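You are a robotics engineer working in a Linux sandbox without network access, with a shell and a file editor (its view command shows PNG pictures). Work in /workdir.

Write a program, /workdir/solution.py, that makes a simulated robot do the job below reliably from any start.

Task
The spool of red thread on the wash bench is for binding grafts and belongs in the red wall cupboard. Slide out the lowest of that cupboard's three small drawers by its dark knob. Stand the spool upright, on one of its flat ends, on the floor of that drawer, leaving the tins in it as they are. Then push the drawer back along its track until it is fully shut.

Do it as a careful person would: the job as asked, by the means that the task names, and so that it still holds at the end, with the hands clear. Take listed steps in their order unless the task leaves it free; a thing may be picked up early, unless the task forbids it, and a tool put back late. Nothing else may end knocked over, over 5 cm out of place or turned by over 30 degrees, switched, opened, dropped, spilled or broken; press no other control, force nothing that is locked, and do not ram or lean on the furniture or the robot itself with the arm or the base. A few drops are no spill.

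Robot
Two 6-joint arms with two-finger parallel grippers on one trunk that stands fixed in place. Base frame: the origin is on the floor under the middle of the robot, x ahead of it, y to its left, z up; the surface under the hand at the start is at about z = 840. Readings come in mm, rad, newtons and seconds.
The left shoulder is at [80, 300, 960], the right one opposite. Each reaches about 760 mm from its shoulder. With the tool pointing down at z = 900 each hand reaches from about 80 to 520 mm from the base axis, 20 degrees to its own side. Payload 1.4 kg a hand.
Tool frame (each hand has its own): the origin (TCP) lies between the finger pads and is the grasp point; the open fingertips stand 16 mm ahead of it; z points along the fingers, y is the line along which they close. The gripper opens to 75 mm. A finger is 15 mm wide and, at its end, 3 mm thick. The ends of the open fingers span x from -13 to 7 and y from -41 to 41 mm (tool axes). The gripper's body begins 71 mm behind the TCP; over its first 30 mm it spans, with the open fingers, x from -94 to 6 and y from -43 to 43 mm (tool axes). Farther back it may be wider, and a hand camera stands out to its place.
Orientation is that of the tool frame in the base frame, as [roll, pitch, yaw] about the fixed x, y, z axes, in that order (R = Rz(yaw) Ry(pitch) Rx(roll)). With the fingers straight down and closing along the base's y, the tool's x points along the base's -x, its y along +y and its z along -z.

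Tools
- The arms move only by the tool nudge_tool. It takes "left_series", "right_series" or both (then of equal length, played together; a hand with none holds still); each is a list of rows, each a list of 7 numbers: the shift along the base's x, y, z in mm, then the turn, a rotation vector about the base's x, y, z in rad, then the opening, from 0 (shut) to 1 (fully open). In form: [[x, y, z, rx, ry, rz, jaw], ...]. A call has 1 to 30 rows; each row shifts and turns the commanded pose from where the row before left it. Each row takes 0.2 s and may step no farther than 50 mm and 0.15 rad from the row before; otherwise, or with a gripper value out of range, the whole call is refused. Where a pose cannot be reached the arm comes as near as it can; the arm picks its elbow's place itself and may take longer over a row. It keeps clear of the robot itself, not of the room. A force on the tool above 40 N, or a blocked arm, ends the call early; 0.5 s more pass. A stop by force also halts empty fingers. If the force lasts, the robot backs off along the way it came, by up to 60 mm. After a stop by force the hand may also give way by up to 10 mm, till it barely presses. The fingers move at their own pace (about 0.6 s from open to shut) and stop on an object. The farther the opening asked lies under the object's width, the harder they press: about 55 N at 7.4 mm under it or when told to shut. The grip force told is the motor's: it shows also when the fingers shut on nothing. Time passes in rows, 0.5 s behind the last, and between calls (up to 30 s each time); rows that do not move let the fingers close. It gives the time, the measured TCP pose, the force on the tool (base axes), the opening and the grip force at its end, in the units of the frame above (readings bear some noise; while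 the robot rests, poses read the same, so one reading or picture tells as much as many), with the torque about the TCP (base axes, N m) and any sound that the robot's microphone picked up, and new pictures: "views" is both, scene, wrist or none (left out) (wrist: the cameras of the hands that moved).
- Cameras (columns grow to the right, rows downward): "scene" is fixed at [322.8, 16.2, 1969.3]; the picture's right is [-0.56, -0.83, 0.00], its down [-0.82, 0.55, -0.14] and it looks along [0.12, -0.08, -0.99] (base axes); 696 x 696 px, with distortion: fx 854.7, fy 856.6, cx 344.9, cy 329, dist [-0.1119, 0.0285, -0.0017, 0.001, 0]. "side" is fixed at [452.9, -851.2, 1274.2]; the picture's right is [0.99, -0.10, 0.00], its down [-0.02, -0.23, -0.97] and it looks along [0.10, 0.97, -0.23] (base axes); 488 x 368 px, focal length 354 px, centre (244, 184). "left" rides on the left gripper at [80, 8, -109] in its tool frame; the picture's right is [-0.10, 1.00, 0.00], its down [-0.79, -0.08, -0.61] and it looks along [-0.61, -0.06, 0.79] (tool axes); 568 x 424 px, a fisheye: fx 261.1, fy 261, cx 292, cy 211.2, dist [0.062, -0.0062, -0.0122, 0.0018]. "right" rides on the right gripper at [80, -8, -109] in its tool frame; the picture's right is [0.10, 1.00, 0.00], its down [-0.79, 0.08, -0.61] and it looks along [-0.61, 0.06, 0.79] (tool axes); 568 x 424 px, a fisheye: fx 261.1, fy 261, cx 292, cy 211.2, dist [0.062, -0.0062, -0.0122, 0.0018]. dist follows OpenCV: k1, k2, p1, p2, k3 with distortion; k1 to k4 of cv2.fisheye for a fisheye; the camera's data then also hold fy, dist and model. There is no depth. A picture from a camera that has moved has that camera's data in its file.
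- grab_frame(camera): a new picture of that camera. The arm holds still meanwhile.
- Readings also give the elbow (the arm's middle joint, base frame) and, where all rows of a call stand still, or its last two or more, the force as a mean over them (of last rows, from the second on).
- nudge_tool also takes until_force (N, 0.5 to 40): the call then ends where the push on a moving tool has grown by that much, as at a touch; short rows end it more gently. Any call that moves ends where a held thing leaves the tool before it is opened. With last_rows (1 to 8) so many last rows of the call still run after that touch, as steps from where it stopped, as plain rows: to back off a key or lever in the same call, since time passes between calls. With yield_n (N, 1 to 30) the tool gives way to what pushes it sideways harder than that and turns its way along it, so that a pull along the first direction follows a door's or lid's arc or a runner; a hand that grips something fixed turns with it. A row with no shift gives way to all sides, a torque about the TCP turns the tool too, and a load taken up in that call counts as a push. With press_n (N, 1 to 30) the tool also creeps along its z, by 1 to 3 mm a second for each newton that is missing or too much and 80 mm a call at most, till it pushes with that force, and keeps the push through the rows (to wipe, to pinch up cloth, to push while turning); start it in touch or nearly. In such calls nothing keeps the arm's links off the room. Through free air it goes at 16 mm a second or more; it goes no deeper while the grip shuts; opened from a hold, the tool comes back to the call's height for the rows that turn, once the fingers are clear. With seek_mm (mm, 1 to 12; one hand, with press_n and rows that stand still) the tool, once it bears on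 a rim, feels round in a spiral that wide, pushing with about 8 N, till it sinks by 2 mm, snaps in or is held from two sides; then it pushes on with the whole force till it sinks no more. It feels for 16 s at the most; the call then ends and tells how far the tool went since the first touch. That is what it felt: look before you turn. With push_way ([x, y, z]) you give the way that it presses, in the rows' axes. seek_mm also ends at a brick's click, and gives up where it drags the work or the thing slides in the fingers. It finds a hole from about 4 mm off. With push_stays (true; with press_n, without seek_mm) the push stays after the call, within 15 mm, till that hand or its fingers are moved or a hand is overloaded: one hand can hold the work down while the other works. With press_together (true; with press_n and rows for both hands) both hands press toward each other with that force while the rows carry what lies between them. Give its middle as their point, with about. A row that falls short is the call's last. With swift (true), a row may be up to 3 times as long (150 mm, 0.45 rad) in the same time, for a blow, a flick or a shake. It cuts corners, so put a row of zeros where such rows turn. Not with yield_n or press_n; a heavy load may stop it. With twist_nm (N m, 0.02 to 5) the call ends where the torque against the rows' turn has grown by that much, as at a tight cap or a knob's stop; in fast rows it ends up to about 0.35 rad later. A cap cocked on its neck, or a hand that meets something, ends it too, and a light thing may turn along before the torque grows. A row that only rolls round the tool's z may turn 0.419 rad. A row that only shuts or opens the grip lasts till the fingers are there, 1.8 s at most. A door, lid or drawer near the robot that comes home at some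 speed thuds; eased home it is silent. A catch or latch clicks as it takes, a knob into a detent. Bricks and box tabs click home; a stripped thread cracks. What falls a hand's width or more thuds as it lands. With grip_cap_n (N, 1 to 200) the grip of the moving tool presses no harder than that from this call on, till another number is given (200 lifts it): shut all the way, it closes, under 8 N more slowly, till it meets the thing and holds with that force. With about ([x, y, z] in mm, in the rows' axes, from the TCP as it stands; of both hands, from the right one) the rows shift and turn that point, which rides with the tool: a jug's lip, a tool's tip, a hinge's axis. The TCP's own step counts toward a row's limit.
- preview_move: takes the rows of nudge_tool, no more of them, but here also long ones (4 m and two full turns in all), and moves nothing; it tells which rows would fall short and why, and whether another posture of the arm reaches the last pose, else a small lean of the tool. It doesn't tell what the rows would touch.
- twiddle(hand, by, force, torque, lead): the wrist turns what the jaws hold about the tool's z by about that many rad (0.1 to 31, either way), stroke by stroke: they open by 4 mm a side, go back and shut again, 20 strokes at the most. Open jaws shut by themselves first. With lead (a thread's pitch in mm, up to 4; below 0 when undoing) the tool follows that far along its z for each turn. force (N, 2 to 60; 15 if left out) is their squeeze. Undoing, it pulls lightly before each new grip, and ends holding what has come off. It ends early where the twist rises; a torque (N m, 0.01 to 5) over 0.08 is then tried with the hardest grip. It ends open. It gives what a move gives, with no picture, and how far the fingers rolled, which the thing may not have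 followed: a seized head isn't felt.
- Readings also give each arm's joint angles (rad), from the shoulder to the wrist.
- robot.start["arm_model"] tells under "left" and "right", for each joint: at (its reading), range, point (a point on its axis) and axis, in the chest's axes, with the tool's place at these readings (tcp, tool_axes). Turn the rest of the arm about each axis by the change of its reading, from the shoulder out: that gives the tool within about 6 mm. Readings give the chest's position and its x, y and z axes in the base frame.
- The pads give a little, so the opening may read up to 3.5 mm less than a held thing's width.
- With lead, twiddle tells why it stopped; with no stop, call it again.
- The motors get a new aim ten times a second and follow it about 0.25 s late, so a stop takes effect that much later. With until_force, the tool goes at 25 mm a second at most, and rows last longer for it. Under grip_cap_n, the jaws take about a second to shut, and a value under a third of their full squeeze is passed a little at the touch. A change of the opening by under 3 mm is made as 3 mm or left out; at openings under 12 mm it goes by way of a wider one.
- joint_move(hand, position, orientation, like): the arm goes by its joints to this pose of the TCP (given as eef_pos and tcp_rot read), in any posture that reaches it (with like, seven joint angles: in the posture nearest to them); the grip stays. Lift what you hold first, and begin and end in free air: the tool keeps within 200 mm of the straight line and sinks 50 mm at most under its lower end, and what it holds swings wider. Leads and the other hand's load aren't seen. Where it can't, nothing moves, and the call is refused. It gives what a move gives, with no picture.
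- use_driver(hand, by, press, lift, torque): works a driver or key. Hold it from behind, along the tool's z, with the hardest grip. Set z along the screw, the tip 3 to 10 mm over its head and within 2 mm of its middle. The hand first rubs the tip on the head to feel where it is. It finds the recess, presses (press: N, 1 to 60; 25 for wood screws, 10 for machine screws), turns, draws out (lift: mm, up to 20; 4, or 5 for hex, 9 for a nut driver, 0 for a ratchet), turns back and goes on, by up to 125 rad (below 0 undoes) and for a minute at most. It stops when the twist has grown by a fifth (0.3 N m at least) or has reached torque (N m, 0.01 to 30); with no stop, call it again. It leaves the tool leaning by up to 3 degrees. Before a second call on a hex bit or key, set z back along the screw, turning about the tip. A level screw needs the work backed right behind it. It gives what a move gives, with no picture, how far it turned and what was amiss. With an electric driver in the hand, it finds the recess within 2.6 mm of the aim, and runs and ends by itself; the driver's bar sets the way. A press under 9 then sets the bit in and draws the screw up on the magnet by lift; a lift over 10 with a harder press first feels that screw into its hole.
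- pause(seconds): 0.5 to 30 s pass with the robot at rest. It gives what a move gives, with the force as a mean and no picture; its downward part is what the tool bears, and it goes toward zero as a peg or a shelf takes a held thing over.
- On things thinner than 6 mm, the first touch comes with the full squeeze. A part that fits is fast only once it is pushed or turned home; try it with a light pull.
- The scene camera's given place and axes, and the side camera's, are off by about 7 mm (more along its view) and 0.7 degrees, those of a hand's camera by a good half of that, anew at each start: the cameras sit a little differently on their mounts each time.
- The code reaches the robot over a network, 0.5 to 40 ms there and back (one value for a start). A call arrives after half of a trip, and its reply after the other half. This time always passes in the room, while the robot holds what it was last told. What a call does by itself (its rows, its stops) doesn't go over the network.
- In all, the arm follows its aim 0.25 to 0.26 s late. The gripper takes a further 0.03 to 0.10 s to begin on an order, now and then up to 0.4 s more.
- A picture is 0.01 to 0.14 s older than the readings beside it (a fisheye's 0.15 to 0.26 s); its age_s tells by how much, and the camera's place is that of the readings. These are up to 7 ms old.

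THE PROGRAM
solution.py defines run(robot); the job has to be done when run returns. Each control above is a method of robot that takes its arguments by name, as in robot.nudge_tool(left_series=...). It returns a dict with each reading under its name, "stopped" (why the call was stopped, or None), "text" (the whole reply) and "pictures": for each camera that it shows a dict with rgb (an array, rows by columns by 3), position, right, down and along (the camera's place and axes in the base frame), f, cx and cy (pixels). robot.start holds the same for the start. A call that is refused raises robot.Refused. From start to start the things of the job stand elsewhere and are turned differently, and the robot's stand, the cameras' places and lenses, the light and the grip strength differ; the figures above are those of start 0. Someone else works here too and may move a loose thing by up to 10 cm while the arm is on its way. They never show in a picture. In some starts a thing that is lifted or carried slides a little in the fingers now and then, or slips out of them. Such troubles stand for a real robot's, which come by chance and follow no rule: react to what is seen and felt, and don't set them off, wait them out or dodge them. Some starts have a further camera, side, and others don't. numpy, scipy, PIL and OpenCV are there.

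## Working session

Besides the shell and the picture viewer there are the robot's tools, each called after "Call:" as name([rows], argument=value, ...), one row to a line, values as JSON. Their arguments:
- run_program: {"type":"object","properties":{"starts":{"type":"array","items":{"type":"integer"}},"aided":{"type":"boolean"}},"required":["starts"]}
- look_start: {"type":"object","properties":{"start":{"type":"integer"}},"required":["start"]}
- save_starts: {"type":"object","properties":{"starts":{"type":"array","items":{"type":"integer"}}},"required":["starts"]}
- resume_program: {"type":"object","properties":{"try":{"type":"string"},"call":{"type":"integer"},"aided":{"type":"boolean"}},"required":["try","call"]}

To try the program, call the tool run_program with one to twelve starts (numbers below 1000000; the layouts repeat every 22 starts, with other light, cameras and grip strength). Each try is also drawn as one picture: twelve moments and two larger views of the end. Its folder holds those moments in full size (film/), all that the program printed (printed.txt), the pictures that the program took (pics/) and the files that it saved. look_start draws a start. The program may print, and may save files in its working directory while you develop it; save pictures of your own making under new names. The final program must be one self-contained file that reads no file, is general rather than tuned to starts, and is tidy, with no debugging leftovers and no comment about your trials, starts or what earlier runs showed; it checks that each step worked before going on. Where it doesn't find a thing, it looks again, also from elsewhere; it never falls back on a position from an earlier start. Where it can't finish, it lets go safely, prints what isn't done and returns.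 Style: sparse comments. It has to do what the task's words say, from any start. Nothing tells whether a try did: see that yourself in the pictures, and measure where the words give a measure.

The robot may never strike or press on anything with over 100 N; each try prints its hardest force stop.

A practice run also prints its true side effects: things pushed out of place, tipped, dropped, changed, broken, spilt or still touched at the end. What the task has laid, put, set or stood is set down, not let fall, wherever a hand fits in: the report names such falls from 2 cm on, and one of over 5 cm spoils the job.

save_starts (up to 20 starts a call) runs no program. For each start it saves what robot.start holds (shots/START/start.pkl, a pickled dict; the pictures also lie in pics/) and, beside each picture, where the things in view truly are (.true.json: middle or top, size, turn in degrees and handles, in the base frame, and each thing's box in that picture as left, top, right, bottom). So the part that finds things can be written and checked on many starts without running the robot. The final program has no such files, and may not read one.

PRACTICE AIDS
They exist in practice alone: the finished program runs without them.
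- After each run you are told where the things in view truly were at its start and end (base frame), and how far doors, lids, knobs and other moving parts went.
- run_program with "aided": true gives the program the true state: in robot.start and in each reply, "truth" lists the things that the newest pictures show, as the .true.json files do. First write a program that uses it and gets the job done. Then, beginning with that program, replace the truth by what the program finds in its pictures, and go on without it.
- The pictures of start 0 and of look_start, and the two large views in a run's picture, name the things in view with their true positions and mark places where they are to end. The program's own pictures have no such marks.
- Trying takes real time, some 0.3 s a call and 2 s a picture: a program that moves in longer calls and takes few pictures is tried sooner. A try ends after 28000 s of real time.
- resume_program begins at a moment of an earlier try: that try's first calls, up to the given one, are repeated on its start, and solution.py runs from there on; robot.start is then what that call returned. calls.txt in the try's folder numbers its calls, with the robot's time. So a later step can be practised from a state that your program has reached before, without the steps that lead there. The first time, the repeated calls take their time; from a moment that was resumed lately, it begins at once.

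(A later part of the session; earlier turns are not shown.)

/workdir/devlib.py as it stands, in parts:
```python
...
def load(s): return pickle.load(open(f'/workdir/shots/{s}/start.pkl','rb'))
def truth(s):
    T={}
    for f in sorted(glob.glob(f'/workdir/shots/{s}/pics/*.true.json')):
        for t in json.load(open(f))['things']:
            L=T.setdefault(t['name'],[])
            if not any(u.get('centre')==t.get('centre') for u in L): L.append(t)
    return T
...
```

```bash
cd /workdir && cat src/90_dev.py build.sh devlib.py summ.py show.py t_plan.py; ls; ls runs shots
```

```text
# ---- development harness
import pickle as _pk, time as _time
np.set_printoptions(precision=1, suppress=True, linewidth=200)
_LOG, _FITS, _T = [], [], [0.0]
_OUT = open("dev.txt", "w") if __name__ != "solution_check" else None
def _say(*a):
    print("%.0f" % _T[0], *a, file=_OUT, flush=True)
class _Proxy:
    def __init__(s, r): s.r = r; s.start = r.start; s.Refused = r.Refused; _LOG.append(("start", {}, r.start))
    def __getattr__(s, name):
        def f(**k):
            o = getattr(s.r, name)(**k); _LOG.append((name, k, o)); _T[0] = o.get("time_s", _T[0])
            if name == "nudge_tool":
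                side = "left" if "left_series" in k else "right"
                extra = o["text"].split("\n")
                known = ("time_s", "left_", "right_", "chest", "truth", "left joints", "right joints")
                extra = [l for l in extra if not l.startswith(known)]
                _say("  #%d" % (len(_LOG) - 1), side[0], len(k[side + "_series"]), "p", o[side + "_eef_pos"], "F", o[side + "_contact_force"], "gap", o[side + "_finger_gap"], o["stopped"] or "", [e[:200] for e in extra if e.strip() not in ("done","")])
            else:
                sp = [(t["centre"], t.get("tilt")) for t in o.get("truth", []) if t["name"] == "thread spool"]
                dr = [t["now"] for t in o.get("truth", []) if t["name"] == "grafting drawer" and "now" in t]
                _say("  #%d" % (len(_LOG) - 1), name, k, sp, dr)
            return o
        return f
def _fmt(v):
    if isinstance(v, np.ndarray):
        if v.shape == (3, 3): return "R(h%.1f t%.1f)" % (math.degrees(math.atan2(-v[0, 1], v[1, 1])), math.degrees(math.acos(-v[2, 2])))
        return str(v).replace("\n", "") if v.size < 8 else str(v.shape)
    if isinstance(v, (tuple, list)): return "(" + ", ".join(_fmt(u) for u in v) + ")"
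    if isinstance(v, float): return "%.2f" % v
    return str(v) if isinstance(v, (bool, int, str, type(None), np.bool_)) else ""
def _wrap(owner, name, after=None):
    f = getattr(owner, name) if not isinstance(owner, dict) else owner[name]
    def g(*a, **k):
        r = f(*a, **k); _say(name, "->", _fmt(r) if name != "plan_descent" else "", after(a, r) if after else ""); return r
    if isinstance(owner, dict): owner[name] = g
    else: setattr(owner, name, g)
def _arm(a): return "%s bias %s twist %s mount %s" % (a.side, a.bias, np.degrees(rotvec(a.twist)), a.mount - a.given_mount)
_fo = fit_outline
def fit_outline(view, outline, sigma, reaches, guess=None):
    r = _fo(view, outline, sigma, reaches, guess)
    if len(sigma) > 3: _FITS.append((len(_LOG) - 1, len(sigma), r[1], [(view.pixels(g[1]), view.shows(view.pixels(g[1])) * g[4]) for g in outline(r[0])]))
    return r
_wrap(Cupboard, "best_fit", lambda a, r: "turn %s" % np.degrees(r[0][3:6]))
_wrap(Job, "register", lambda a, r: _arm(a[1]) + " out %.1f origin %s" % (a[0].cupboard.out, a[0].cupboard.origin))
_wrap(Job, "spot_spool", lambda a, r: _arm(a[0].right))
_wrap(globals(), "fit_spool", lambda a, r: "lean %s" % np.degrees(r[1][:2]))
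_wrap(Job, "check_hold", lambda a, r: "%s axis tilt %.1f roll %.1f" % (a[0].held[0], math.degrees(math.atan2(-a[0].held[1][0], -a[0].held[1][2])), math.degrees(a[0].held[1][1])) if a[0].held else "")
_wrap(Job, "plan_grip")
_wrap(Job, "plan_descent", lambda a, r: "t%.0f " % math.degrees(math.acos(-r[-1][1][2, 2])) + " ".join("%s r%.0f s%.0f" % (a[0].cupboard.local(p).round(), a[0].room_at(p, R, a[0].held), a[0].right.posture(p, R)[2]) for p, R in r[::3]))
_wrap(Arm, "settle", lambda a, r: "miss %s %s trim %s" % (a[0].p - a[1], np.degrees(rotvec(a[0].R @ a[2].T)), a[0].trim[:3]))
_wrap(Arm, "adjust", lambda a, r: "miss %s %s" % (a[0].p - a[1], np.degrees(rotvec(a[0].R @ a[2].T))))
_run = run
def run(robot):
    try:
        _run(_Proxy(robot))
    except Exception:
        import traceback; _say(traceback.format_exc()); print("CRASH", traceback.format_exc()[-300:])
    finally:
        _pk.dump((_LOG, _FITS), open("log.pkl", "wb"))
#!/bin/bash
cd /workdir
cat src/10_base.py src/20_vision.py src/30_arm.py src/40_job.py > solution.py
cp solution.py geo.py
[ "$1" = dev ] && cat src/90_dev.py >> solution.py
cd tmp && python3 -c "import sys; sys.path.insert(0,'..'); import solution"
import pickle,json,glob,cv2,numpy as np
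def load(s): return pickle.load(open(f'/workdir/shots/{s}/start.pkl','rb'))
def truth(s):
    T={}
    for f in sorted(glob.glob(f'/workdir/shots/{s}/pics/*.true.json')):
        for t in json.load(open(f))['things']:
            L=T.setdefault(t['name'],[])
            if not any(u.get('centre')==t.get('centre') for u in L): L.append(t)
    return T
def crop(rgb,box,k,gamma=0.6,grid=0):
    x0,y0,x1,y1=box
    im=(255*(rgb[y0:y1,x0:x1,::-1]/255.)**gamma).astype(np.uint8)
    im=cv2.resize(im,None,fx=k,fy=k,interpolation=cv2.INTER_CUBIC)
    if grid:
        for x in range((x0//grid+1)*grid,x1,grid):
            X=int((x-x0+.5)*k); cv2.line(im,(X,0),(X,8),(0,255,255),1); cv2.putText(im,str(x),(X-12,20),0,.4,(0,255,255),1)
        for y in range((y0//grid+1)*grid,y1,grid):
            Y=int((y-y0+.5)*k); cv2.line(im,(0,Y),(8,Y),(0,255,255),1); cv2.putText(im,str(y),(10,Y+4),0,.4,(0,255,255),1)
    return im
def tile(ims,n):
    h=max(i.shape[0] for i in ims); w=max(i.shape[1] for i in ims)
    ims=[cv2.copyMakeBorder(i,0,h-i.shape[0],0,w-i.shape[1],cv2.BORDER_CONSTANT) for i in ims]
    while len(ims)%n: ims.append(np.zeros((h,w,3),np.uint8))
    return np.vstack([np.hstack(ims[i:i+n]) for i in range(0,len(ims),n)])
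def overlay(G,view,outline,x,box=None,k=2,gamma=0.6):
    rgb=np.clip(view.rgb,0,255).astype(np.uint8)
    P=[view.pixels(g[1]) for g in outline(x)]
    if box is None: box=(0,0,rgb.shape[1],rgb.shape[0])
    if box=='auto':
        A=np.concatenate(P); lo=np.maximum(A.min(0)-25,0).astype(int); hi=np.minimum(A.max(0)+25,view.size).astype(int); box=(*lo,*hi)
    im=crop(rgb,box,k,gamma)
    for g,p in zip(outline(x),P):
        ok=view.shows(p)*g[4]
        for (u,v),o in zip(p,ok): cv2.circle(im,(int((u-box[0]+.5)*k),int((v-box[1]+.5)*k)),1 if k<4 else 2,(0,255,0) if o else (255,128,0),-1)
    return im
def spy(G):
    f=G.fit_outline; last=[]
    def g(view,outline,*a,**k):
        r=f(view,outline,*a,**k); last.append((view,outline,r[0])); return r
    G.fit_outline=g; return last
import sys,glob,pickle,re,numpy as np
for run in sorted(glob.glob(f'runs/{sys.argv[1]}_*'),key=lambda r:int(r.split('start')[1])):
    t=open(run+'/dev.txt').read().split('\n')
    print(run,open(run+'/printed.txt').read().strip()[-150:])
    ev=[l for l in t if 'stopped' in l or 'heard' in l or '-> False' in l or '-> None right' in l or 'short' in l]
    for l in ev[:12]: print('    ',re.sub(r' F \[.*?\]','',l)[:170])
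    print('    grips',[l.split('->')[1].strip() for l in t if 'plan_grip' in l])
    print('    holds',[re.sub(r' +',' ',l.split('True')[1].replace('axis tilt','').split('roll')[0]).strip() for l in t if 'check_hold -> True' in l])
    sp=[m.group(1) for l in t for m in [re.search(r'grab_frame.*?\[\((\[.*?\], \d+)\)\]',l)] if m]
    print('    spool',[s.replace('.0','') for i,s in enumerate(sp) if i==0 or s!=sp[i-1]])
    tw=[l for l in t if 'register -> True' in l]
    for side in ('left','right'):
        a=[l for l in tw if side in l]
        if a: print('    ',a[-1].split('True')[1][:130])
import sys,pickle,glob
from devlib import *
run=glob.glob(f'runs/{sys.argv[1]}*')[0]
L,F=pickle.load(open(run+'/log.pkl','rb'))
ims=[]
for a in sys.argv[2:]:
    i=int(a); o=L[i][2]; pic=list(o['pictures'].values())[0]; rgb=pic['rgb']
    if rgb.shape[0]>600: k=600/696
    else: k=1.1
    im=crop(rgb,(0,0,rgb.shape[1],rgb.shape[0]),k,.65)
    for n in (6,7):
        fs=[f for f in F if f[0]==i and f[1]==n]
        if not fs: continue
        f=max(fs,key=lambda f:f[2][:,0].sum()) if n==7 else fs[-1]
        for P,ok in f[3]:
            for (u,v),o in zip(P,ok*np.ones(len(P))): cv2.circle(im,(int((u+.5)*k),int((v+.5)*k)),1,(0,255,0) if o else (255,128,0),-1)
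    cv2.putText(im,a,(5,20),0,.7,(0,255,255),2); ims.append(im)
cv2.imwrite('tmp/a.png',tile(ims,min(3,len(ims))))
from geo import *
from devlib import *
import time
np.set_printoptions(precision=0, suppress=True, linewidth=200)
class Rb: pass
for s in range(22):
    r=Rb(); r.start=load(s); T=truth(s); j=Job(r); j.lane=-95
    j.cupboard.origin=np.array(T['grafting drawer'][0]['handles'][0])-[5.5,0,0]; j.cupboard.out=157
    c=np.array(T['thread spool'][0]['centre'])
    cl=np.concatenate([np.array(t['centre'])+grid(range(-20,21,5),range(-15,16,5),(9,))@rot(t['yaw']*DEG*UP).T for t in T['soap tablet']])
    t=time.time(); bt=j.plan_landing(None)[1]; off,R=j.plan_grip(c,cl,bt)
    j.held=(-off@R,R[2]); P=[]; n,fa=j.way_up(R); print('head %.0f'%j.cupboard.clearance(c+off+grid((-140, -112, -84), (-28, 0, 28), (-195, -166, -137))@R.T+np.linspace(n,fa,5)[:,None]).min(),end=' ')
    f=lambda v:"h%.0f t%.0f"%(math.degrees(math.atan2(-v[0, 1], v[1, 1])), math.degrees(math.acos(-v[2, 2])))
    print(s,round(bt/DEG),f(R),off.round(),'slack %.0f'%j.right.posture(c+off,R)[2],'|'," ".join("%s %s r%.0f s%.0f" % (j.cupboard.local(p)[::2].round(),f(R)[3:], j.room_at(p, R, j.held), j.right.posture(p, R)[2]) for p, R in P[::3]),round(time.time()-t,1))
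build.sh
devlib.py
geo.py
old
pics
runs
shots
show.py
solution.py
src
start0
summ.py
t_13.py
t_arm.py
t_cup.py
t_cup2.py
t_fing.py
t_fing2.py
t_lag.py
t_place.py
t_plan.py
t_rect.py
t_scene.py
t_sp.py
tmp
runs:
003_start0
004_start0
005_start0
006_start0
007_start0
007_start1
008_start0
009_start0
010_start1
010_start11
010_start17
010_start19
010_start3
010_start6

shots:
0
1
10
11
12
13
14
15
16
17
18
19
2
20
21
22
23
24
25
26
27
28
29
3
30
31
32
33
34
35
36
37
38
39
4
5
6
7
8
9
```

```bash
cd /workdir && ls runs/010_start17 runs/010_start17/film runs/010_start17/pics | head -80; cat runs/010_start17/dev.txt | cut -c1-220
```

```text
runs/010_start17:
calls.txt
dev.txt
film
film.png
log.pkl
pics
printed.txt
solution.py

runs/010_start17/film:
00_0s.png
01_10s.png
02_29s.png
03_40s.png
04_52s.png
05_63s.png
06_83s.png
07_94s.png
08_106s.png
09_117s.png
10_142s.png
11_157s.png

runs/010_start17/pics:
000_left.json
000_left.png
000_right.json
000_right.png
000_scene.json
000_scene.png
000_side.json
000_side.png
004_scene.json
004_scene.png
006_left.json
006_left.png
010_left.json
010_left.png
014_left.json
014_left.png
034_left.json
034_left.png
038_right.json
038_right.png
040_right.json
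040_right.png
044_right.json
044_right.png
046_right.json
046_right.png
052_right.json
052_right.png
054_right.json
054_right.png
058_right.json
058_right.png
063_right.json
063_right.png
065_right.json
065_right.png
069_right.json
069_right.png
095_scene.json
095_scene.png
097_left.json
097_left.png
100_left.json
100_left.png
121_left.json
121_left.png
6   #1 l 27 p [390.0, 200.3, 1090.3] F [1.5, 0.1, 1.6] gap 75.0  []
10   #2 r 16 p [410.4, -330.1, 1028.5] F [2.4, 0.4, 1.2] gap 75.0  []
10   #3 grab_frame {'camera': 'scene'} [([750.0, -241.0, 862.0], 0)] [0.0]
10 best_fit -> ([-20.  -19.2   4.3  -0.   -0.   -0.    0. ], [[69.  72. ] [39.  42. ] [29.1 40. ]]) turn [-0.4 -0.1 -0.4]
13   #4 l 12 p [468.3, 22.1, 1154.5] F [-2.7, 2.4, -1.2] gap 75.0  []
13   #5 grab_frame {'camera': 'left'} [([750.0, -241.0, 862.0], 0)] [0.0]
13 best_fit -> ([-7.6 -2.9  3.1 -0.  -0.  -0.  -0. ], [[71. 72.] [39. 42.] [34. 34.]]) turn [-1.9 -2.4 -1.3]
13 register -> True left bias [-11.5  -2.6   8.3] twist [-1.9 -2.4 -1.3] mount [ 4.8  3.4 -5.4] out -0.0 origin [ 640.    19.2 1156.9]
15   #6 l 9 p [591.3, 23.7, 1152.6] F [-4.1, 3.5, -2.5] gap 56.0  []
15 adjust -> 6.81 miss [-5.2  1.9  4. ] [-0.3 -0.6 -0. ]
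16   #7 l 2 p [595.6, 21.2, 1150.6] F [-4.5, 2.0, -3.4] gap 56.0  []
16 adjust -> 2.23 miss [-0.9 -0.6  2. ] [-0.  -0.2 -0.1]
16 settle -> None miss [-0.9 -0.6  2. ] [-0.  -0.2 -0.1] trim [ 3.6 -1.4 -2.8]
16   #8 grab_frame {'camera': 'left'} [([750.0, -241.0, 862.0], 0)] [0.0]
16 best_fit -> ([ 2.7 -0.8 -0.7  0.  -0.  -0.   0. ], [[37. 39.] [31. 33.] [23. 23.]]) turn [ 0.1 -0.5 -0.1]
16 register -> True left bias [ 1.9 -1.2  0.3] twist [-1.8 -3.  -1.4] mount [ 4.8  3.3 -5.7] out 0.0 origin [ 651.5   21.8 1148.6]
18   #9 l 5 p [626.3, 21.6, 1150.7] F [-5.6, 3.0, -3.0] gap 56.0  []
18 adjust -> 3.02 miss [-1.2 -1.3  2.4] [ 0.2  0.2 -0.1]
19   #10 l 2 p [627.6, 21.7, 1152.3] F [-2.2, 0.4, 0.6] gap 56.0  []
19 adjust -> 4.19 miss [ 0.1 -1.2  4. ] [-0.2 -0.3  0. ]
20   #11 l 2 p [628.7, 23.2, 1148.3] F [1.0, -0.5, 1.5] gap 56.0  []
20 adjust -> 1.20 miss [1.2 0.3 0. ] [-0.1 -0.2  0.1]
20 settle -> None miss [1.2 0.3 0. ] [-0.1 -0.2  0.1] trim [ 4.4  0.4 -7.3]
20   #12 grab_frame {'camera': 'left'} [([750.0, -241.0, 862.0], 0)] [0.0]
20 best_fit -> ([ 0.5  0.8  0.5  0.   0.  -0.   0. ], [[24.6 26. ] [24.  28. ] [14.  14. ]]) turn [ 0.1  0.2 -0. ]
20 register -> True left bias [ 2.6 -0.6  0.5] twist [-1.7 -2.8 -1.5] mount [ 4.8  3.2 -5.9] out 0.0 origin [ 651.5   21.8 1148.6]
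22   #13 l 6 p [652.0, 22.4, 1146.2] F [-6.6, 2.9, -1.9] gap 56.0  []
22 adjust -> 1.91 miss [ 0.2  0.  -1.9] [-0.2 -0.2 -0. ]
22 settle -> None miss [ 0.2  0.  -1.9] [-0.2 -0.2 -0. ] trim [ 4.4  0.4 -7.3]
23   #14 l 4 p [652.3, 22.3, 1146.6] F [-5.1, 1.8, -0.4] gap 21.4  []
29   #15 l 26 p [519.2, 21.4, 1147.0] F [9.9, -2.9, 2.3] gap 21.4  []
30   #16 l 4 p [506.8, 21.7, 1146.9] F [9.2, -2.2, 2.4] gap 21.4  []
32   #17 l 7 p [502.6, 21.9, 1147.1] F [9.4, -3.1, 2.3] gap 21.4  []
34   #18 l 7 p [499.9, 21.7, 1147.1] F [10.1, -3.5, 3.0] gap 21.4  []
36   #19 l 7 p [495.2, 22.0, 1147.3] F [8.8, -4.2, 2.5] gap 21.4  []
38   #20 l 7 p [492.6, 22.1, 1147.2] F [10.6, -4.1, 3.5] gap 21.4  []
40   #21 l 7 p [492.2, 22.0, 1147.2] F [14.8, -4.9, 2.7] gap 21.4  []
42   #22 l 7 p [491.8, 21.9, 1147.6] F [17.8, -5.8, 2.7] gap 21.4  []
44   #23 l 7 p [491.4, 21.9, 1147.6] F [22.5, -6.2, 3.4] gap 21.4  []
45   #24 l 3 p [493.0, 21.8, 1147.1] F [3.0, -0.4, 0.0] gap 21.4  []
46   #25 l 4 p [492.9, 21.7, 1147.1] F [1.9, -1.3, 0.2] gap 56.3  []
48   #26 l 5 p [437.6, 18.9, 1148.1] F [3.5, -2.4, 1.3] gap 56.3  []
48 adjust -> 3.91 miss [ 1.8 -3.5 -0. ] [ 0.2 -0.1 -0. ]
48 settle -> None miss [ 1.8 -3.5 -0. ] [ 0.2 -0.1 -0. ] trim [0. 0. 0.]
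48   #27 grab_frame {'camera': 'left'} [([750.0, -241.0, 862.0], 0)] [158.4]
48 best_fit -> ([ 0.  -1.  -1.  -0.   0.   0.   0.5], [[42. 42.] [27. 28.] [ 0.  0.]]) turn [-0.3  0.3  0.1]
48 register -> True left bias [ 3.2 -0.9 -1.1] twist [-2.1 -2.4 -1.3] mount [ 4.7  3.1 -5.9] out 158.5 origin [ 651.5   21.8 1148.6]
51   #28 l 11 p [388.7, 199.7, 1094.7] F [2.4, -2.2, 2.3] gap 56.3  []
52   #29 r 2 p [409.5, -330.8, 1028.0] F [2.2, -0.2, 1.5] gap 75.0  []
52   #30 grab_frame {'camera': 'right'} [([750.0, -241.0, 862.0], 0)] [158.4]
52 fit_spool -> ([ 773.6 -243.6  896.2], [-0. -0.  1.], 1.00) lean [-2.4 -0.2]
52 spot_spool -> [ 767.8 -244.1  861.9] right bias [  0.    0.  -18.8] twist [-0.2  2.4  0. ] mount [-0.4  6.5 -3.6]
52 plan_grip -> ([-6.5 -0.5 26.1], R(h4.0 t58.0)) 
56   #31 r 18 p [720.7, -279.9, 968.9] F [-8.3, -1.3, -1.1] gap 75.0  []
56   #32 grab_frame {'camera': 'right'} [([750.0, -241.0, 862.0], 0)] [158.4]
56 fit_spool -> ([ 752.  -240.7  863.3], [-0. -0.  1.], 1.00) lean [-2.2 -0.9]
56 spot_spool -> [ 748.7 -242.2  861.9] right bias [  0.   -0.  -18.5] twist [-1.2  4.6 -0. ] mount [-0.5  6.5 -3.9]
58   #33 r 7 p [730.0, -245.7, 945.3] F [-2.1, -1.2, 2.0] gap 75.0  []
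58 adjust -> 11.03 miss [-0.3 -2.3 10.8] [-0.1 -0.3  0.2]
59   #34 r 2 p [730.8, -244.0, 934.0] F [6.6, 0.0, 1.7] gap 75.0  []
59 adjust -> 0.94 miss [ 0.5 -0.6 -0.5] [ 0.  -0.3 -0.2]
59 settle -> None miss [ 0.5 -0.6 -0.5] [ 0.  -0.3 -0.2] trim [ 0.2  1.6 -7.6]
59   #35 grab_frame {'camera': 'right'} [([750.0, -241.0, 862.0], 0)] [158.4]
59 fit_spool -> ([ 747.  -240.9  860.7], [-0. -0.  1.], 1.00) lean [-0.5 -0.6]
59 spot_spool -> [ 746.6 -241.5  861.9] right bias [  0.   -0.  -17.1] twist [-1.8  5.  -0. ] mount [-0.6  6.5 -4. ]
60   #36 r 4 p [735.9, -242.2, 913.6] F [-3.4, -0.3, 0.8] gap 75.0  []
60 adjust -> 0.79 miss [-0.6 -0.   0.1] [-0.4  0.2 -0.2]
60 settle -> None miss [-0.6 -0.   0.1] [-0.4  0.2 -0.2] trim [ 0.2  1.6 -7.6]
60   #37 grab_frame {'camera': 'right'} [([750.0, -241.0, 862.0], 0)] [158.4]
60 fit_spool -> ([ 747.9 -241.4  864.2], [0. 0. 1.], 1.00) lean [0.2 0.1]
60 spot_spool -> [ 748.  -241.3  861.9] right bias [  0.   -0.  -19.5] twist [-1.6  4.8 -0. ] mount [-0.8  6.6 -3.9]
61   #38 r 2 p [739.1, -242.9, 901.4] F [-7.4, -0.9, 0.1] gap 75.0  []
61 adjust -> 6.65 miss [-2.4 -1.1 -6.1] [-0.3  0.5 -0.2]
62   #39 r 2 p [742.6, -241.9, 909.4] F [-8.4, -1.1, -0.6] gap 75.0  []
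62 adjust -> 2.20 miss [ 1.1 -0.1  1.9] [-0.1 -0.4 -0.3]
63   #40 r 2 p [742.4, -241.0, 909.4] F [-1.8, -0.6, 1.5] gap 75.0  []
63 adjust -> 2.24 miss [0.9 0.8 1.9] [ 0.1 -0.4  0. ]
64   #41 r 2 p [741.1, -241.2, 906.8] F [-6.7, -0.3, 0.5] gap 75.0  []
64 adjust -> 0.99 miss [-0.4  0.6 -0.7] [ 0.1  0.1 -0. ]
64 settle -> None miss [-0.4  0.6 -0.7] [ 0.1  0.1 -0. ] trim [ 0.6  1.9 -6. ]
64   #42 grab_frame {'camera': 'right'} [([750.0, -241.0, 862.0], 0)] [158.4]
64 fit_spool -> ([ 749.4 -243.2  862.5], [0. 0. 1.], 1.00) lean [0.4 0.1]
64 spot_spool -> [ 749.5 -243.2  861.9] right bias [  0.   -0.  -20.1] twist [-1.5  4.5 -0. ] mount [-0.8  6.5 -3.8]
65   #43 r 2 p [742.8, -241.8, 908.6] F [-8.1, -0.6, -0.3] gap 75.0  []
65 adjust -> 1.88 miss [-0.3  1.8  0.5] [ 0.2 -0.5 -0.2]
65 settle -> None miss [-0.3  1.8  0.5] [ 0.2 -0.5 -0.2] trim [ 0.6  1.9 -6. ]
65   #44 grab_frame {'camera': 'right'} [([750.0, -241.0, 862.0], 0)] [158.4]
65 fit_spool -> ([ 749.9 -243.6  861.6], [0. 0. 1.], 1.00) lean [0.1 0. ]
65 spot_spool -> [ 750.  -243.6  861.9] right bias [  0.   -0.  -19.8] twist [-1.5  4.4 -0. ] mount [-0.8  6.6 -3.8]
67   #45 r 4 p [743.7, -241.9, 909.1] F [-5.2, -0.1, 0.3] gap 30.4  []
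69   #46 r 10 p [702.4, -273.2, 945.7] F [5.4, 1.3, -0.6] gap 30.4  []
69   #47 grab_frame {'camera': 'right'} [([710.0, -269.0, 899.0], 2)] [158.4]
69 fit_spool -> ([ 708.1 -273.1  898.8], [0. 0. 1.], 1.00) lean [2.4 0.5]
69 check_hold -> True [19.3 -0.5 19.8] axis tilt 58.7 roll 0.8
69 plan_descent ->  t72 [-72. -95. 121.] r53 s7 [-60. -95.  91.] r40 s7 [-38. -95.  61.] r20 s8 [-30. -95.  31.] r8 s8
76   #48 r 30 p [514.4, -129.7, 1305.5] F [2.5, 1.0, 3.9] gap 30.4  []
78   #49 r 7 p [520.7, -76.8, 1305.3] F [-3.1, -3.1, -5.5] gap 30.4  []
79   #50 r 2 p [522.6, -73.8, 1295.7] F [3.1, 0.4, 1.7] gap 30.4  []
79 adjust -> 4.42 miss [ 1.1 -0.6 -4.2] [-0.8  0.6 -0. ]
79 settle -> None miss [ 1.1 -0.6 -4.2] [-0.8  0.6 -0. ] trim [0. 0. 0.]
79   #51 grab_frame {'camera': 'right'} [([549.0, -75.0, 1254.0], 25)] [158.4]
79 fit_spool -> ([ 539.4  -74.4 1254.1], [-0.4  0.   0.9], 1.00) lean [-22.8   1.6]
79 check_hold -> True [19.  -0.3 19.9] axis tilt 58.0 roll 0.9
79 best_fit -> ([ 20.9  -0.  -10.7  -0.   -0.   -0.    0. ], [[54. 54.] [25. 28.] [15. 15.]]) turn [-2.5 -0.9 -0.2]
79 register -> True right bias [ 20.    2.2 -28.7] twist [-4.   3.5 -0.3] mount [-0.8  6.6 -3.8] out 158.5 origin [ 651.5   21.8 1148.6]
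80   #52 r 4 p [538.4, -76.6, 1310.3] F [-4.1, -3.1, -6.7] gap 30.4  []
80 adjust -> 3.57 miss [-3.1 -1.1  1.5] [-0.1 -0.3 -0.1]
80 settle -> None miss [-3.1 -1.1  1.5] [-0.1 -0.3 -0.1] trim [0. 0. 0.]
80   #53 grab_frame {'camera': 'right'} [([563.0, -74.0, 1268.0], 24)] [158.4]
80 fit_spool -> ([ 575.5  -74.7 1260. ], [-0.4  0.   0.9], 1.00) lean [-23.4   1.1]
80 check_hold -> True [19.1 -0.3 19.8] axis tilt 58.2 roll 1.0
80 best_fit -> ([-1.1  2.4 -0.1  0.   0.   0.  -0.3], [[46. 46.] [26. 28.] [16. 16.]]) turn [0.2 0.  0.2]
80 register -> True right bias [ 18.9   4.9 -28.8] twist [-3.9  3.5 -0.1] mount [-0.8  6.6 -3.8] out 158.2 origin [ 651.5   21.8 1148.6]
80 plan_descent ->  t71 [-64. -95. 121.] r44 s9 [-52. -95.  91.] r37 s10 [-38. -95.  61.] r22 s9 [-30. -95.  31.] r9 s10
82   #54 r 5 p [563.1, -78.0, 1301.4] F [0.7, 0.6, 2.2] gap 30.4  []
82 adjust -> 6.04 miss [-5.5  0.2  2.5] [ 0.  -0.  -0.1]
83   #55 r 2 p [568.0, -77.5, 1300.5] F [-5.2, -2.8, -5.0] gap 30.4  []
83 adjust -> 1.87 miss [-0.6  0.7  1.6] [ 0.2 -0.2 -0. ]
83 settle -> None miss [-0.6  0.7  1.6] [ 0.2 -0.2 -0. ] trim [ 3.8 -0.1 -1.8]
83   #56 grab_frame {'camera': 'right'} [([593.0, -74.0, 1258.0], 25)] [158.4]
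83 fit_spool -> ([ 604.4  -73.  1250.3], [-0.4  0.   0.9], 1.00) lean [-24.1   0.6]
83 check_hold -> True [19.1 -0.5 19.9] axis tilt 58.4 roll 0.8
83 best_fit -> ([-0.1  1.  -0.6  0.   0.  -0.   0.1], [[38. 38.] [25. 28.] [16. 16.]]) turn [ 0.2  0.1 -0. ]
83 register -> True right bias [ 18.9   5.6 -29.7] twist [-3.7  3.6 -0.1] mount [-0.8  6.6 -3.8] out 158.3 origin [ 651.5   21.8 1148.6]
83 plan_descent ->  t71 [-64. -95. 121.] r44 s9 [-52. -95.  91.] r37 s10 [-38. -95.  61.] r22 s9 [-30. -95.  31.] r9 s10
86   #57 r 7 p [573.2, -80.2, 1282.4] F [-4.2, -2.2, -5.0] gap 30.4  []
86 adjust -> 2.98 miss [ 0.7 -1.3  2.6] [-0.1 -0.5 -0.3]
87   #58 r 5 p [584.9, -75.7, 1257.0] F [0.3, 0.3, -0.4] gap 30.4  []
87 adjust -> 13.90 miss [  4.4   3.2 -12.8] [-1.   1.5  0.2]
88   #59 r 3 p [582.1, -78.7, 1262.0] F [-3.3, -1.4, -3.6] gap 30.4  []
88 adjust -> 2.25 miss [-0.4  0.2  2.2] [ 0.6 -0.3  0.1]
90   #60 r 4 p [583.7, -79.7, 1253.9] F [2.1, 1.7, 1.3] gap 30.4  []
90 adjust -> 4.26 miss [-0.8 -0.8  4.1] [ 0.2 -0.6  0.1]
91   #61 r 6 p [591.9, -80.0, 1242.4] F [-5.1, -1.9, -4.7] gap 30.4  []
91 adjust -> 3.86 miss [-2.6 -1.1  2.6] [ 0.2 -0.   0.2]
93   #62 r 5 p [598.0, -79.4, 1233.8] F [-3.5, -1.8, -3.5] gap 30.4  []
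93 adjust -> 4.29 miss [ 1.5 -0.5  4. ] [ 0.1 -0.6  0.1]
94   #63 r 5 p [606.1, -78.2, 1212.1] F [-3.6, -1.1, -3.0] gap 30.4  []
94 adjust -> 7.89 miss [ 1.6  0.7 -7.7] [-0.4  0.9  0. ]
96   #64 r 5 p [601.6, -80.8, 1221.1] F [-5.1, -3.4, -4.9] gap 30.4  []
97   #65 r 3 p [602.5, -79.1, 1212.6] F [-7.2, -3.2, -5.1] gap 30.4  []
98   #66 r 3 p [603.8, -77.9, 1210.5] F [4.4, 3.4, 5.9] gap 30.4  []
99   #67 r 3 p [605.0, -77.4, 1210.3] F [7.3, 3.5, 6.4] gap 30.4  []
100   #68 r 3 p [604.1, -77.4, 1210.0] F [6.0, 3.6, 5.4] gap 30.4  []
101   #69 r 3 p [603.8, -79.5, 1217.1] F [-6.0, -2.5, -5.1] gap 30.4  []
103   #70 r 4 p [603.5, -79.5, 1216.8] F [-4.3, -1.4, -3.1] gap 48.4  []
104   #71 r 3 p [606.7, -77.3, 1216.9] F [8.7, 5.1, 5.8] gap 48.4  []
104 adjust -> 3.95 miss [ 2.2  1.6 -2.9] [ 0.5  0.6 -0.1]
106   #72 r 6 p [597.4, -80.2, 1235.1] F [6.1, 2.1, 4.3] gap 48.4  []
106 adjust -> 5.66 miss [ 2.9 -1.3 -4.7] [-0.1  0.4 -0.1]
108   #73 r 7 p [582.1, -80.1, 1262.3] F [5.8, 2.1, 4.4] gap 48.4  []
108 adjust -> 2.81 miss [-0.4 -1.2  2.5] [ 0.3 -0.  -0.2]
110   #74 r 5 p [574.0, -78.3, 1277.3] F [8.0, 5.3, 8.9] gap 48.4  []
110 adjust -> 2.96 miss [ 1.5  0.6 -2.5] [0.  0.1 0.2]
111   #75 r 6 p [567.3, -77.6, 1303.3] F [8.2, 4.7, 8.1] gap 48.4  []
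111 adjust -> 3.92 miss [-1.2  1.3  3.5] [ 0.1 -0.4  0.2]
117   #76 r 28 p [392.9, -335.8, 1062.6] F [-0.5, 0.9, 0.0] gap 48.4  []
117   #77 grab_frame {'camera': 'scene'} [([625.0, -78.0, 1161.0], 0)] [158.4]
117 best_fit -> ([13.2  2.  -4.6 -0.  -0.  -0.   0.1], [[70.  72. ] [38.  42. ] [18.2 20. ]]) turn [-0.4 -0.  -0.2]
120   #78 l 13 p [433.5, 25.7, 1146.9] F [-2.2, 3.0, -1.6] gap 56.3  []
120 adjust -> 4.43 miss [-1.5  3.1 -2.8] [-0.1  0.6 -0.4]
120 settle -> None miss [-1.5  3.1 -2.8] [-0.1  0.6 -0.4] trim [0. 0. 0.]
120   #79 grab_frame {'camera': 'left'} [([625.0, -78.0, 1161.0], 0)] [158.4]
120 best_fit -> ([-0.7 -0.5  0.4 -0.   0.   0.   0.7], [[48. 48.] [27. 28.] [ 0.  0.]]) turn [-0.1  0.   0.1]
120 register -> True left bias [ 2.6 -1.2 -0.7] twist [-2.1 -2.4 -1.2] mount [ 4.8  3.1 -5.8] out 158.9 origin [ 651.5   21.8 1148.6]
122   #80 l 6 p [464.9, 24.8, 1147.6] F [-3.4, 2.5, -0.8] gap 56.3  []
122 adjust -> 3.99 miss [-3.1  1.9 -1.8] [0.2 0.2 0. ]
123   #81 l 2 p [467.1, 22.2, 1149.4] F [-3.5, 2.8, -2.0] gap 56.3  []
123 adjust -> 1.12 miss [-0.9 -0.7  0. ] [-0.   0.  -0.1]
123 settle -> None miss [-0.9 -0.7  0. ] [-0.   0.  -0.1] trim [ 2.1 -1.3  1.2]
123   #82 grab_frame {'camera': 'left'} [([625.0, -78.0, 1161.0], 0)] [158.4]
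123 best_fit -> ([-1.9 -0.1  0.4  0.  -0.  -0.  -0. ], [[40. 41.] [18. 19.] [ 0.  0.]]) turn [ 0.1 -0.  -0.3]
123 register -> True left bias [ 0.6 -1.9 -0.3] twist [-2.1 -2.5 -1.5] mount [ 4.8  3.  -5.8] out 158.9 origin [ 651.5   21.8 1148.6]
125   #83 l 7 p [492.7, 23.2, 1152.3] F [-3.7, 2.0, -1.4] gap 56.3  []
125 adjust -> 4.12 miss [-2.3 -0.5  3.4] [-0.4 -0.3 -0.2]
126   #84 l 2 p [494.6, 22.5, 1149.6] F [-3.2, 2.8, -1.6] gap 56.3  []
126 adjust -> 1.42 miss [-0.4 -1.2  0.7] [-0.2 -0.1 -0. ]
126 settle -> None miss [-0.4 -1.2  0.7] [-0.2 -0.1 -0. ] trim [ 3.7 -1.  -1.1]
128   #85 l 4 p [495.4, 23.6, 1149.4] F [-3.2, 2.6, 0.0] gap 21.1  []
134   #86 l 26 p [635.9, 22.4, 1148.8] F [-11.2, 4.7, 0.5] gap 21.0  []
136   #87 l 10 p [643.4, 22.2, 1149.0] F [-11.7, 6.4, 0.4] gap 21.0  []
138   #88 l 7 p [647.6, 22.3, 1149.0] F [-10.3, 3.4, -1.2] gap 21.0  []
140   #89 l 7 p [650.9, 22.3, 1148.9] F [-10.6, 5.5, -0.3] gap 21.0  []
142   #90 l 7 p [653.2, 22.2, 1149.0] F [-11.0, 4.3, 0.5] gap 21.0  ['heard: thud']
144   #91 l 7 p [653.5, 22.3, 1149.1] F [-16.1, 5.9, 0.3] gap 21.0  []
146   #92 l 7 p [654.0, 22.3, 1149.2] F [-19.2, 7.7, -0.2] gap 21.0  []
148   #93 l 7 p [654.4, 22.3, 1149.3] F [-25.7, 10.5, 0.0] gap 21.0  []
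149   #94 l 3 p [651.6, 21.8, 1150.2] F [6.6, -4.4, 3.8] gap 21.0  []
150   #95 l 4 p [651.7, 21.8, 1149.8] F [1.9, -0.7, 1.1] gap 56.0  []
152   #96 l 5 p [599.4, 23.9, 1144.1] F [8.8, -4.8, 3.2] gap 56.0  []
152 adjust -> 5.94 miss [ 3.5  0.2 -4.8] [ 0.2  0.6 -0.1]
152   #97 l 2 p [597.5, 23.1, 1144.0] F [3.2, -0.8, -0.2] gap 56.0  []
152 adjust -> 5.19 miss [ 1.6 -0.6 -4.9] [ 0.2  0.4 -0.2]
153   #98 l 2 p [595.8, 23.7, 1146.3] F [4.6, -2.3, 0.1] gap 56.0  []
153 adjust -> 2.62 miss [-0.1  0.  -2.6] [0.2 0.2 0.3]
153 settle -> None miss [-0.1  0.  -2.6] [0.2 0.2 0.3] trim [-3.5  0.2  6.8]
153   #99 grab_frame {'camera': 'left'} [([783.0, -78.0, 1161.0], 0)] [-0.0]
153 best_fit -> ([ 4.2  2.9 -0.4  0.  -0.   0.   0.5], [[45. 47.] [26. 28.] [21. 21.]]) turn [ 0.3 -0.3  0.2]
153 register -> True left bias [ 4.4  0.9 -0.2] twist [-1.7 -2.7 -1.3] mount [ 4.8  3.1 -5.9] out 0.5 origin [ 651.5   21.8 1148.6]
157   #100 l 15 p [387.4, 199.0, 1093.9] F [2.2, -2.2, 0.7] gap 56.0  []
```

View /workdir/start0/pics/000_scene.png

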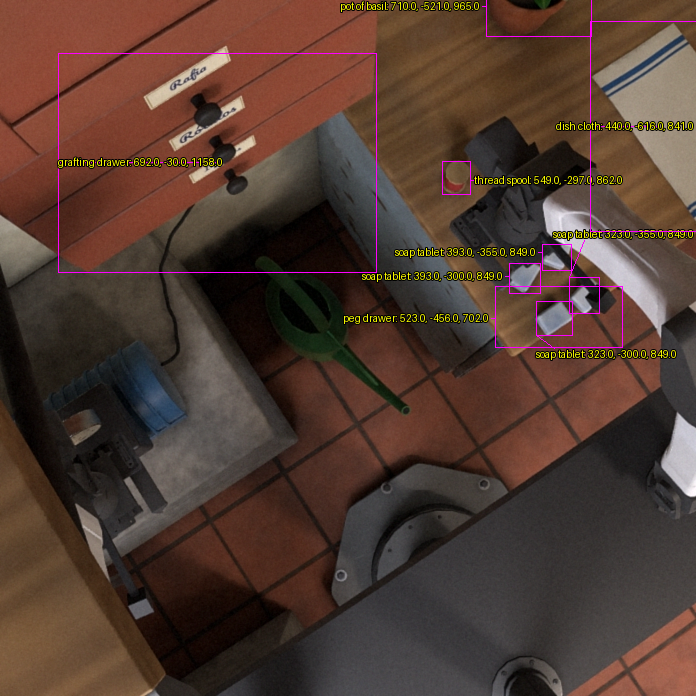

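View /workdir/runs/010_start17/film.png

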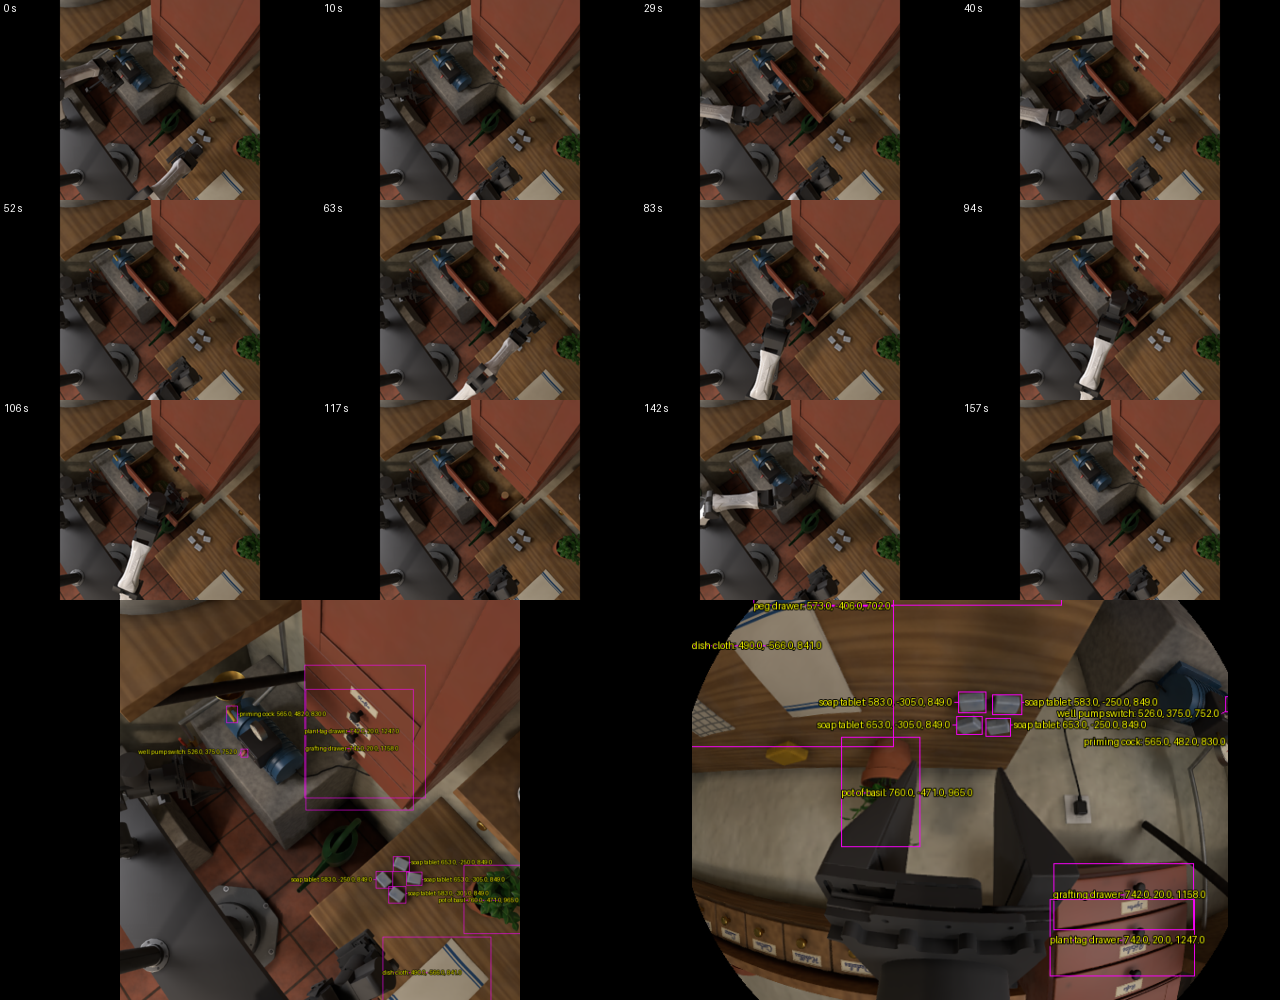

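```bash
cd /workdir && python3 - <<'E'
from devlib import *
import numpy as np
for s in range(22):
    T=truth(s)
    K=np.array(T['grafting drawer'][0]['handles'][0])-[5.5,0,0]
    c=np.array(T['thread spool'][0]['centre'])
    print(s,K[:2],'spool',c[:2],'rel',(c-K)[:2],'soap',[tuple(int(v) for v in t['centre'][:2]) for t in T['soap tablet']], 'other',[(k,tuple(int(v) for v in T[k][0].get('centre',[0,0,0]))) for k in T if k not in('soap tablet','thread spool','grafting drawer')] if s in (0,13,19) else '', 'side' in load(s)['pictures'])
E
```

```text
0 [592.5 -30. ] spool [ 549. -297.] rel [ -43.5 -267. ] soap [(393, -300), (393, -355), (323, -300), (323, -355)] other [('well pump switch', (476, 325, 752)), ('priming cock', (515, 432, 830)), ('peg drawer', (523, -456, 702)), ('dish cloth', (440, -616, 841)), ('pot of basil', (710, -521, 965)), ('suction valve', (335, 600, 580))] True
1 [592.5  20. ] spool [ 658. -311.] rel [  65.5 -331. ] soap [(390, -317), (460, -317), (390, -372), (460, -372)] other  True
2 [592.5  20. ] spool [ 645. -303.] rel [  52.5 -323. ] soap [(435, -305), (435, -250), (505, -305), (505, -250)] other  True
3 [592.5  20. ] spool [ 590. -206.] rel [  -2.5 -226. ] soap [(390, -274), (460, -274), (390, -219), (460, -219)] other  True
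4 [592.5  20. ] spool [ 679. -305.] rel [  86.5 -325. ] soap [(420, -305), (420, -250), (490, -305), (490, -250)] other  True
5 [592.5  20. ] spool [ 536. -266.] rel [ -56.5 -286. ] soap [(424, -305), (354, -305), (424, -250), (354, -250)] other  True
6 [592.5  20. ] spool [ 476. -237.] rel [-116.5 -257. ] soap [(409, -305), (409, -250), (339, -305), (339, -250)] other  True
7 [592.5  20. ] spool [ 682. -296.] rel [  89.5 -316. ] soap [(390, -331), (460, -331), (390, -386), (460, -386)] other  True
8 [592.5  20. ] spool [ 727. -216.] rel [ 134.5 -236. ] soap [(483, -305), (483, -250), (553, -305), (553, -250)] other  True
9 [592.5  20. ] spool [ 625. -248.] rel [  32.5 -268. ] soap [(425, -305), (355, -305), (425, -250), (355, -250)] other  True
10 [642.5 -30. ] spool [ 637. -320.] rel [  -5.5 -290. ] soap [(440, -414), (510, -414), (440, -469), (510, -469)] other  True
11 [642.5 -30. ] spool [ 584. -263.] rel [ -58.5 -233. ] soap [(440, -363), (440, -418), (510, -363)] other  True
12 [592.5  20. ] spool [ 602. -219.] rel [   9.5 -239. ] soap [(443, -305), (443, -250), (513, -305), (513, -250)] other  True
13 [592.5 -30. ] spool [ 779. -279.] rel [ 186.5 -249. ] soap [(545, -300), (545, -355), (615, -300), (615, -355)] other [('well pump switch', (476, 325, 752)), ('priming cock', (515, 432, 830)), ('peg drawer', (523, -456, 702)), ('dish cloth', (440, -616, 841)), ('pot of basil', (710, -521, 965)), ('hand pump lever', (170, 636, 993)), ('suction valve', (335, 600, 580))] True
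14 [592.5  20. ] spool [ 617. -254.] rel [  24.5 -274. ] soap [(390, -294), (390, -349), (460, -294), (460, -349)] other  True
15 [592.5  20. ] spool [ 668. -288.] rel [  75.5 -308. ] soap [(427, -305), (427, -250), (497, -305), (497, -250)] other  True
16 [592.5  20. ] spool [ 518. -217.] rel [ -74.5 -237. ] soap [(390, -282), (390, -337), (460, -282), (460, -337)] other  True
17 [642.5  20. ] spool [ 750. -241.] rel [ 107.5 -261. ] soap [(583, -305), (583, -250), (653, -305), (653, -250)] other  True
18 [642.5 -30. ] spool [ 657. -292.] rel [  14.5 -262. ] soap [(440, -334), (440, -389), (510, -334), (510, -389)] other  True
19 [642.5  20. ] spool [ 760. -250.] rel [ 117.5 -270. ] soap [(606, -305), (606, -250), (676, -305), (676, -250)] other [('well pump switch', (526, 375, 752)), ('priming cock', (565, 482, 830)), ('peg drawer', (573, -406, 702)), ('dish cloth', (490, -566, 841)), ('pot of basil', (760, -471, 965)), ('hand pump lever', (220, 686, 993))] True
20 [592.5  20. ] spool [ 713. -324.] rel [ 120.5 -344. ] soap [(390, -353), (460, -353), (390, -408), (460, -408)] other  True
21 [592.5 -30. ] spool [ 578. -300.] rel [ -14.5 -270. ] soap [(445, -300), (445, -355), (515, -300), (515, -355)] other  True
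```

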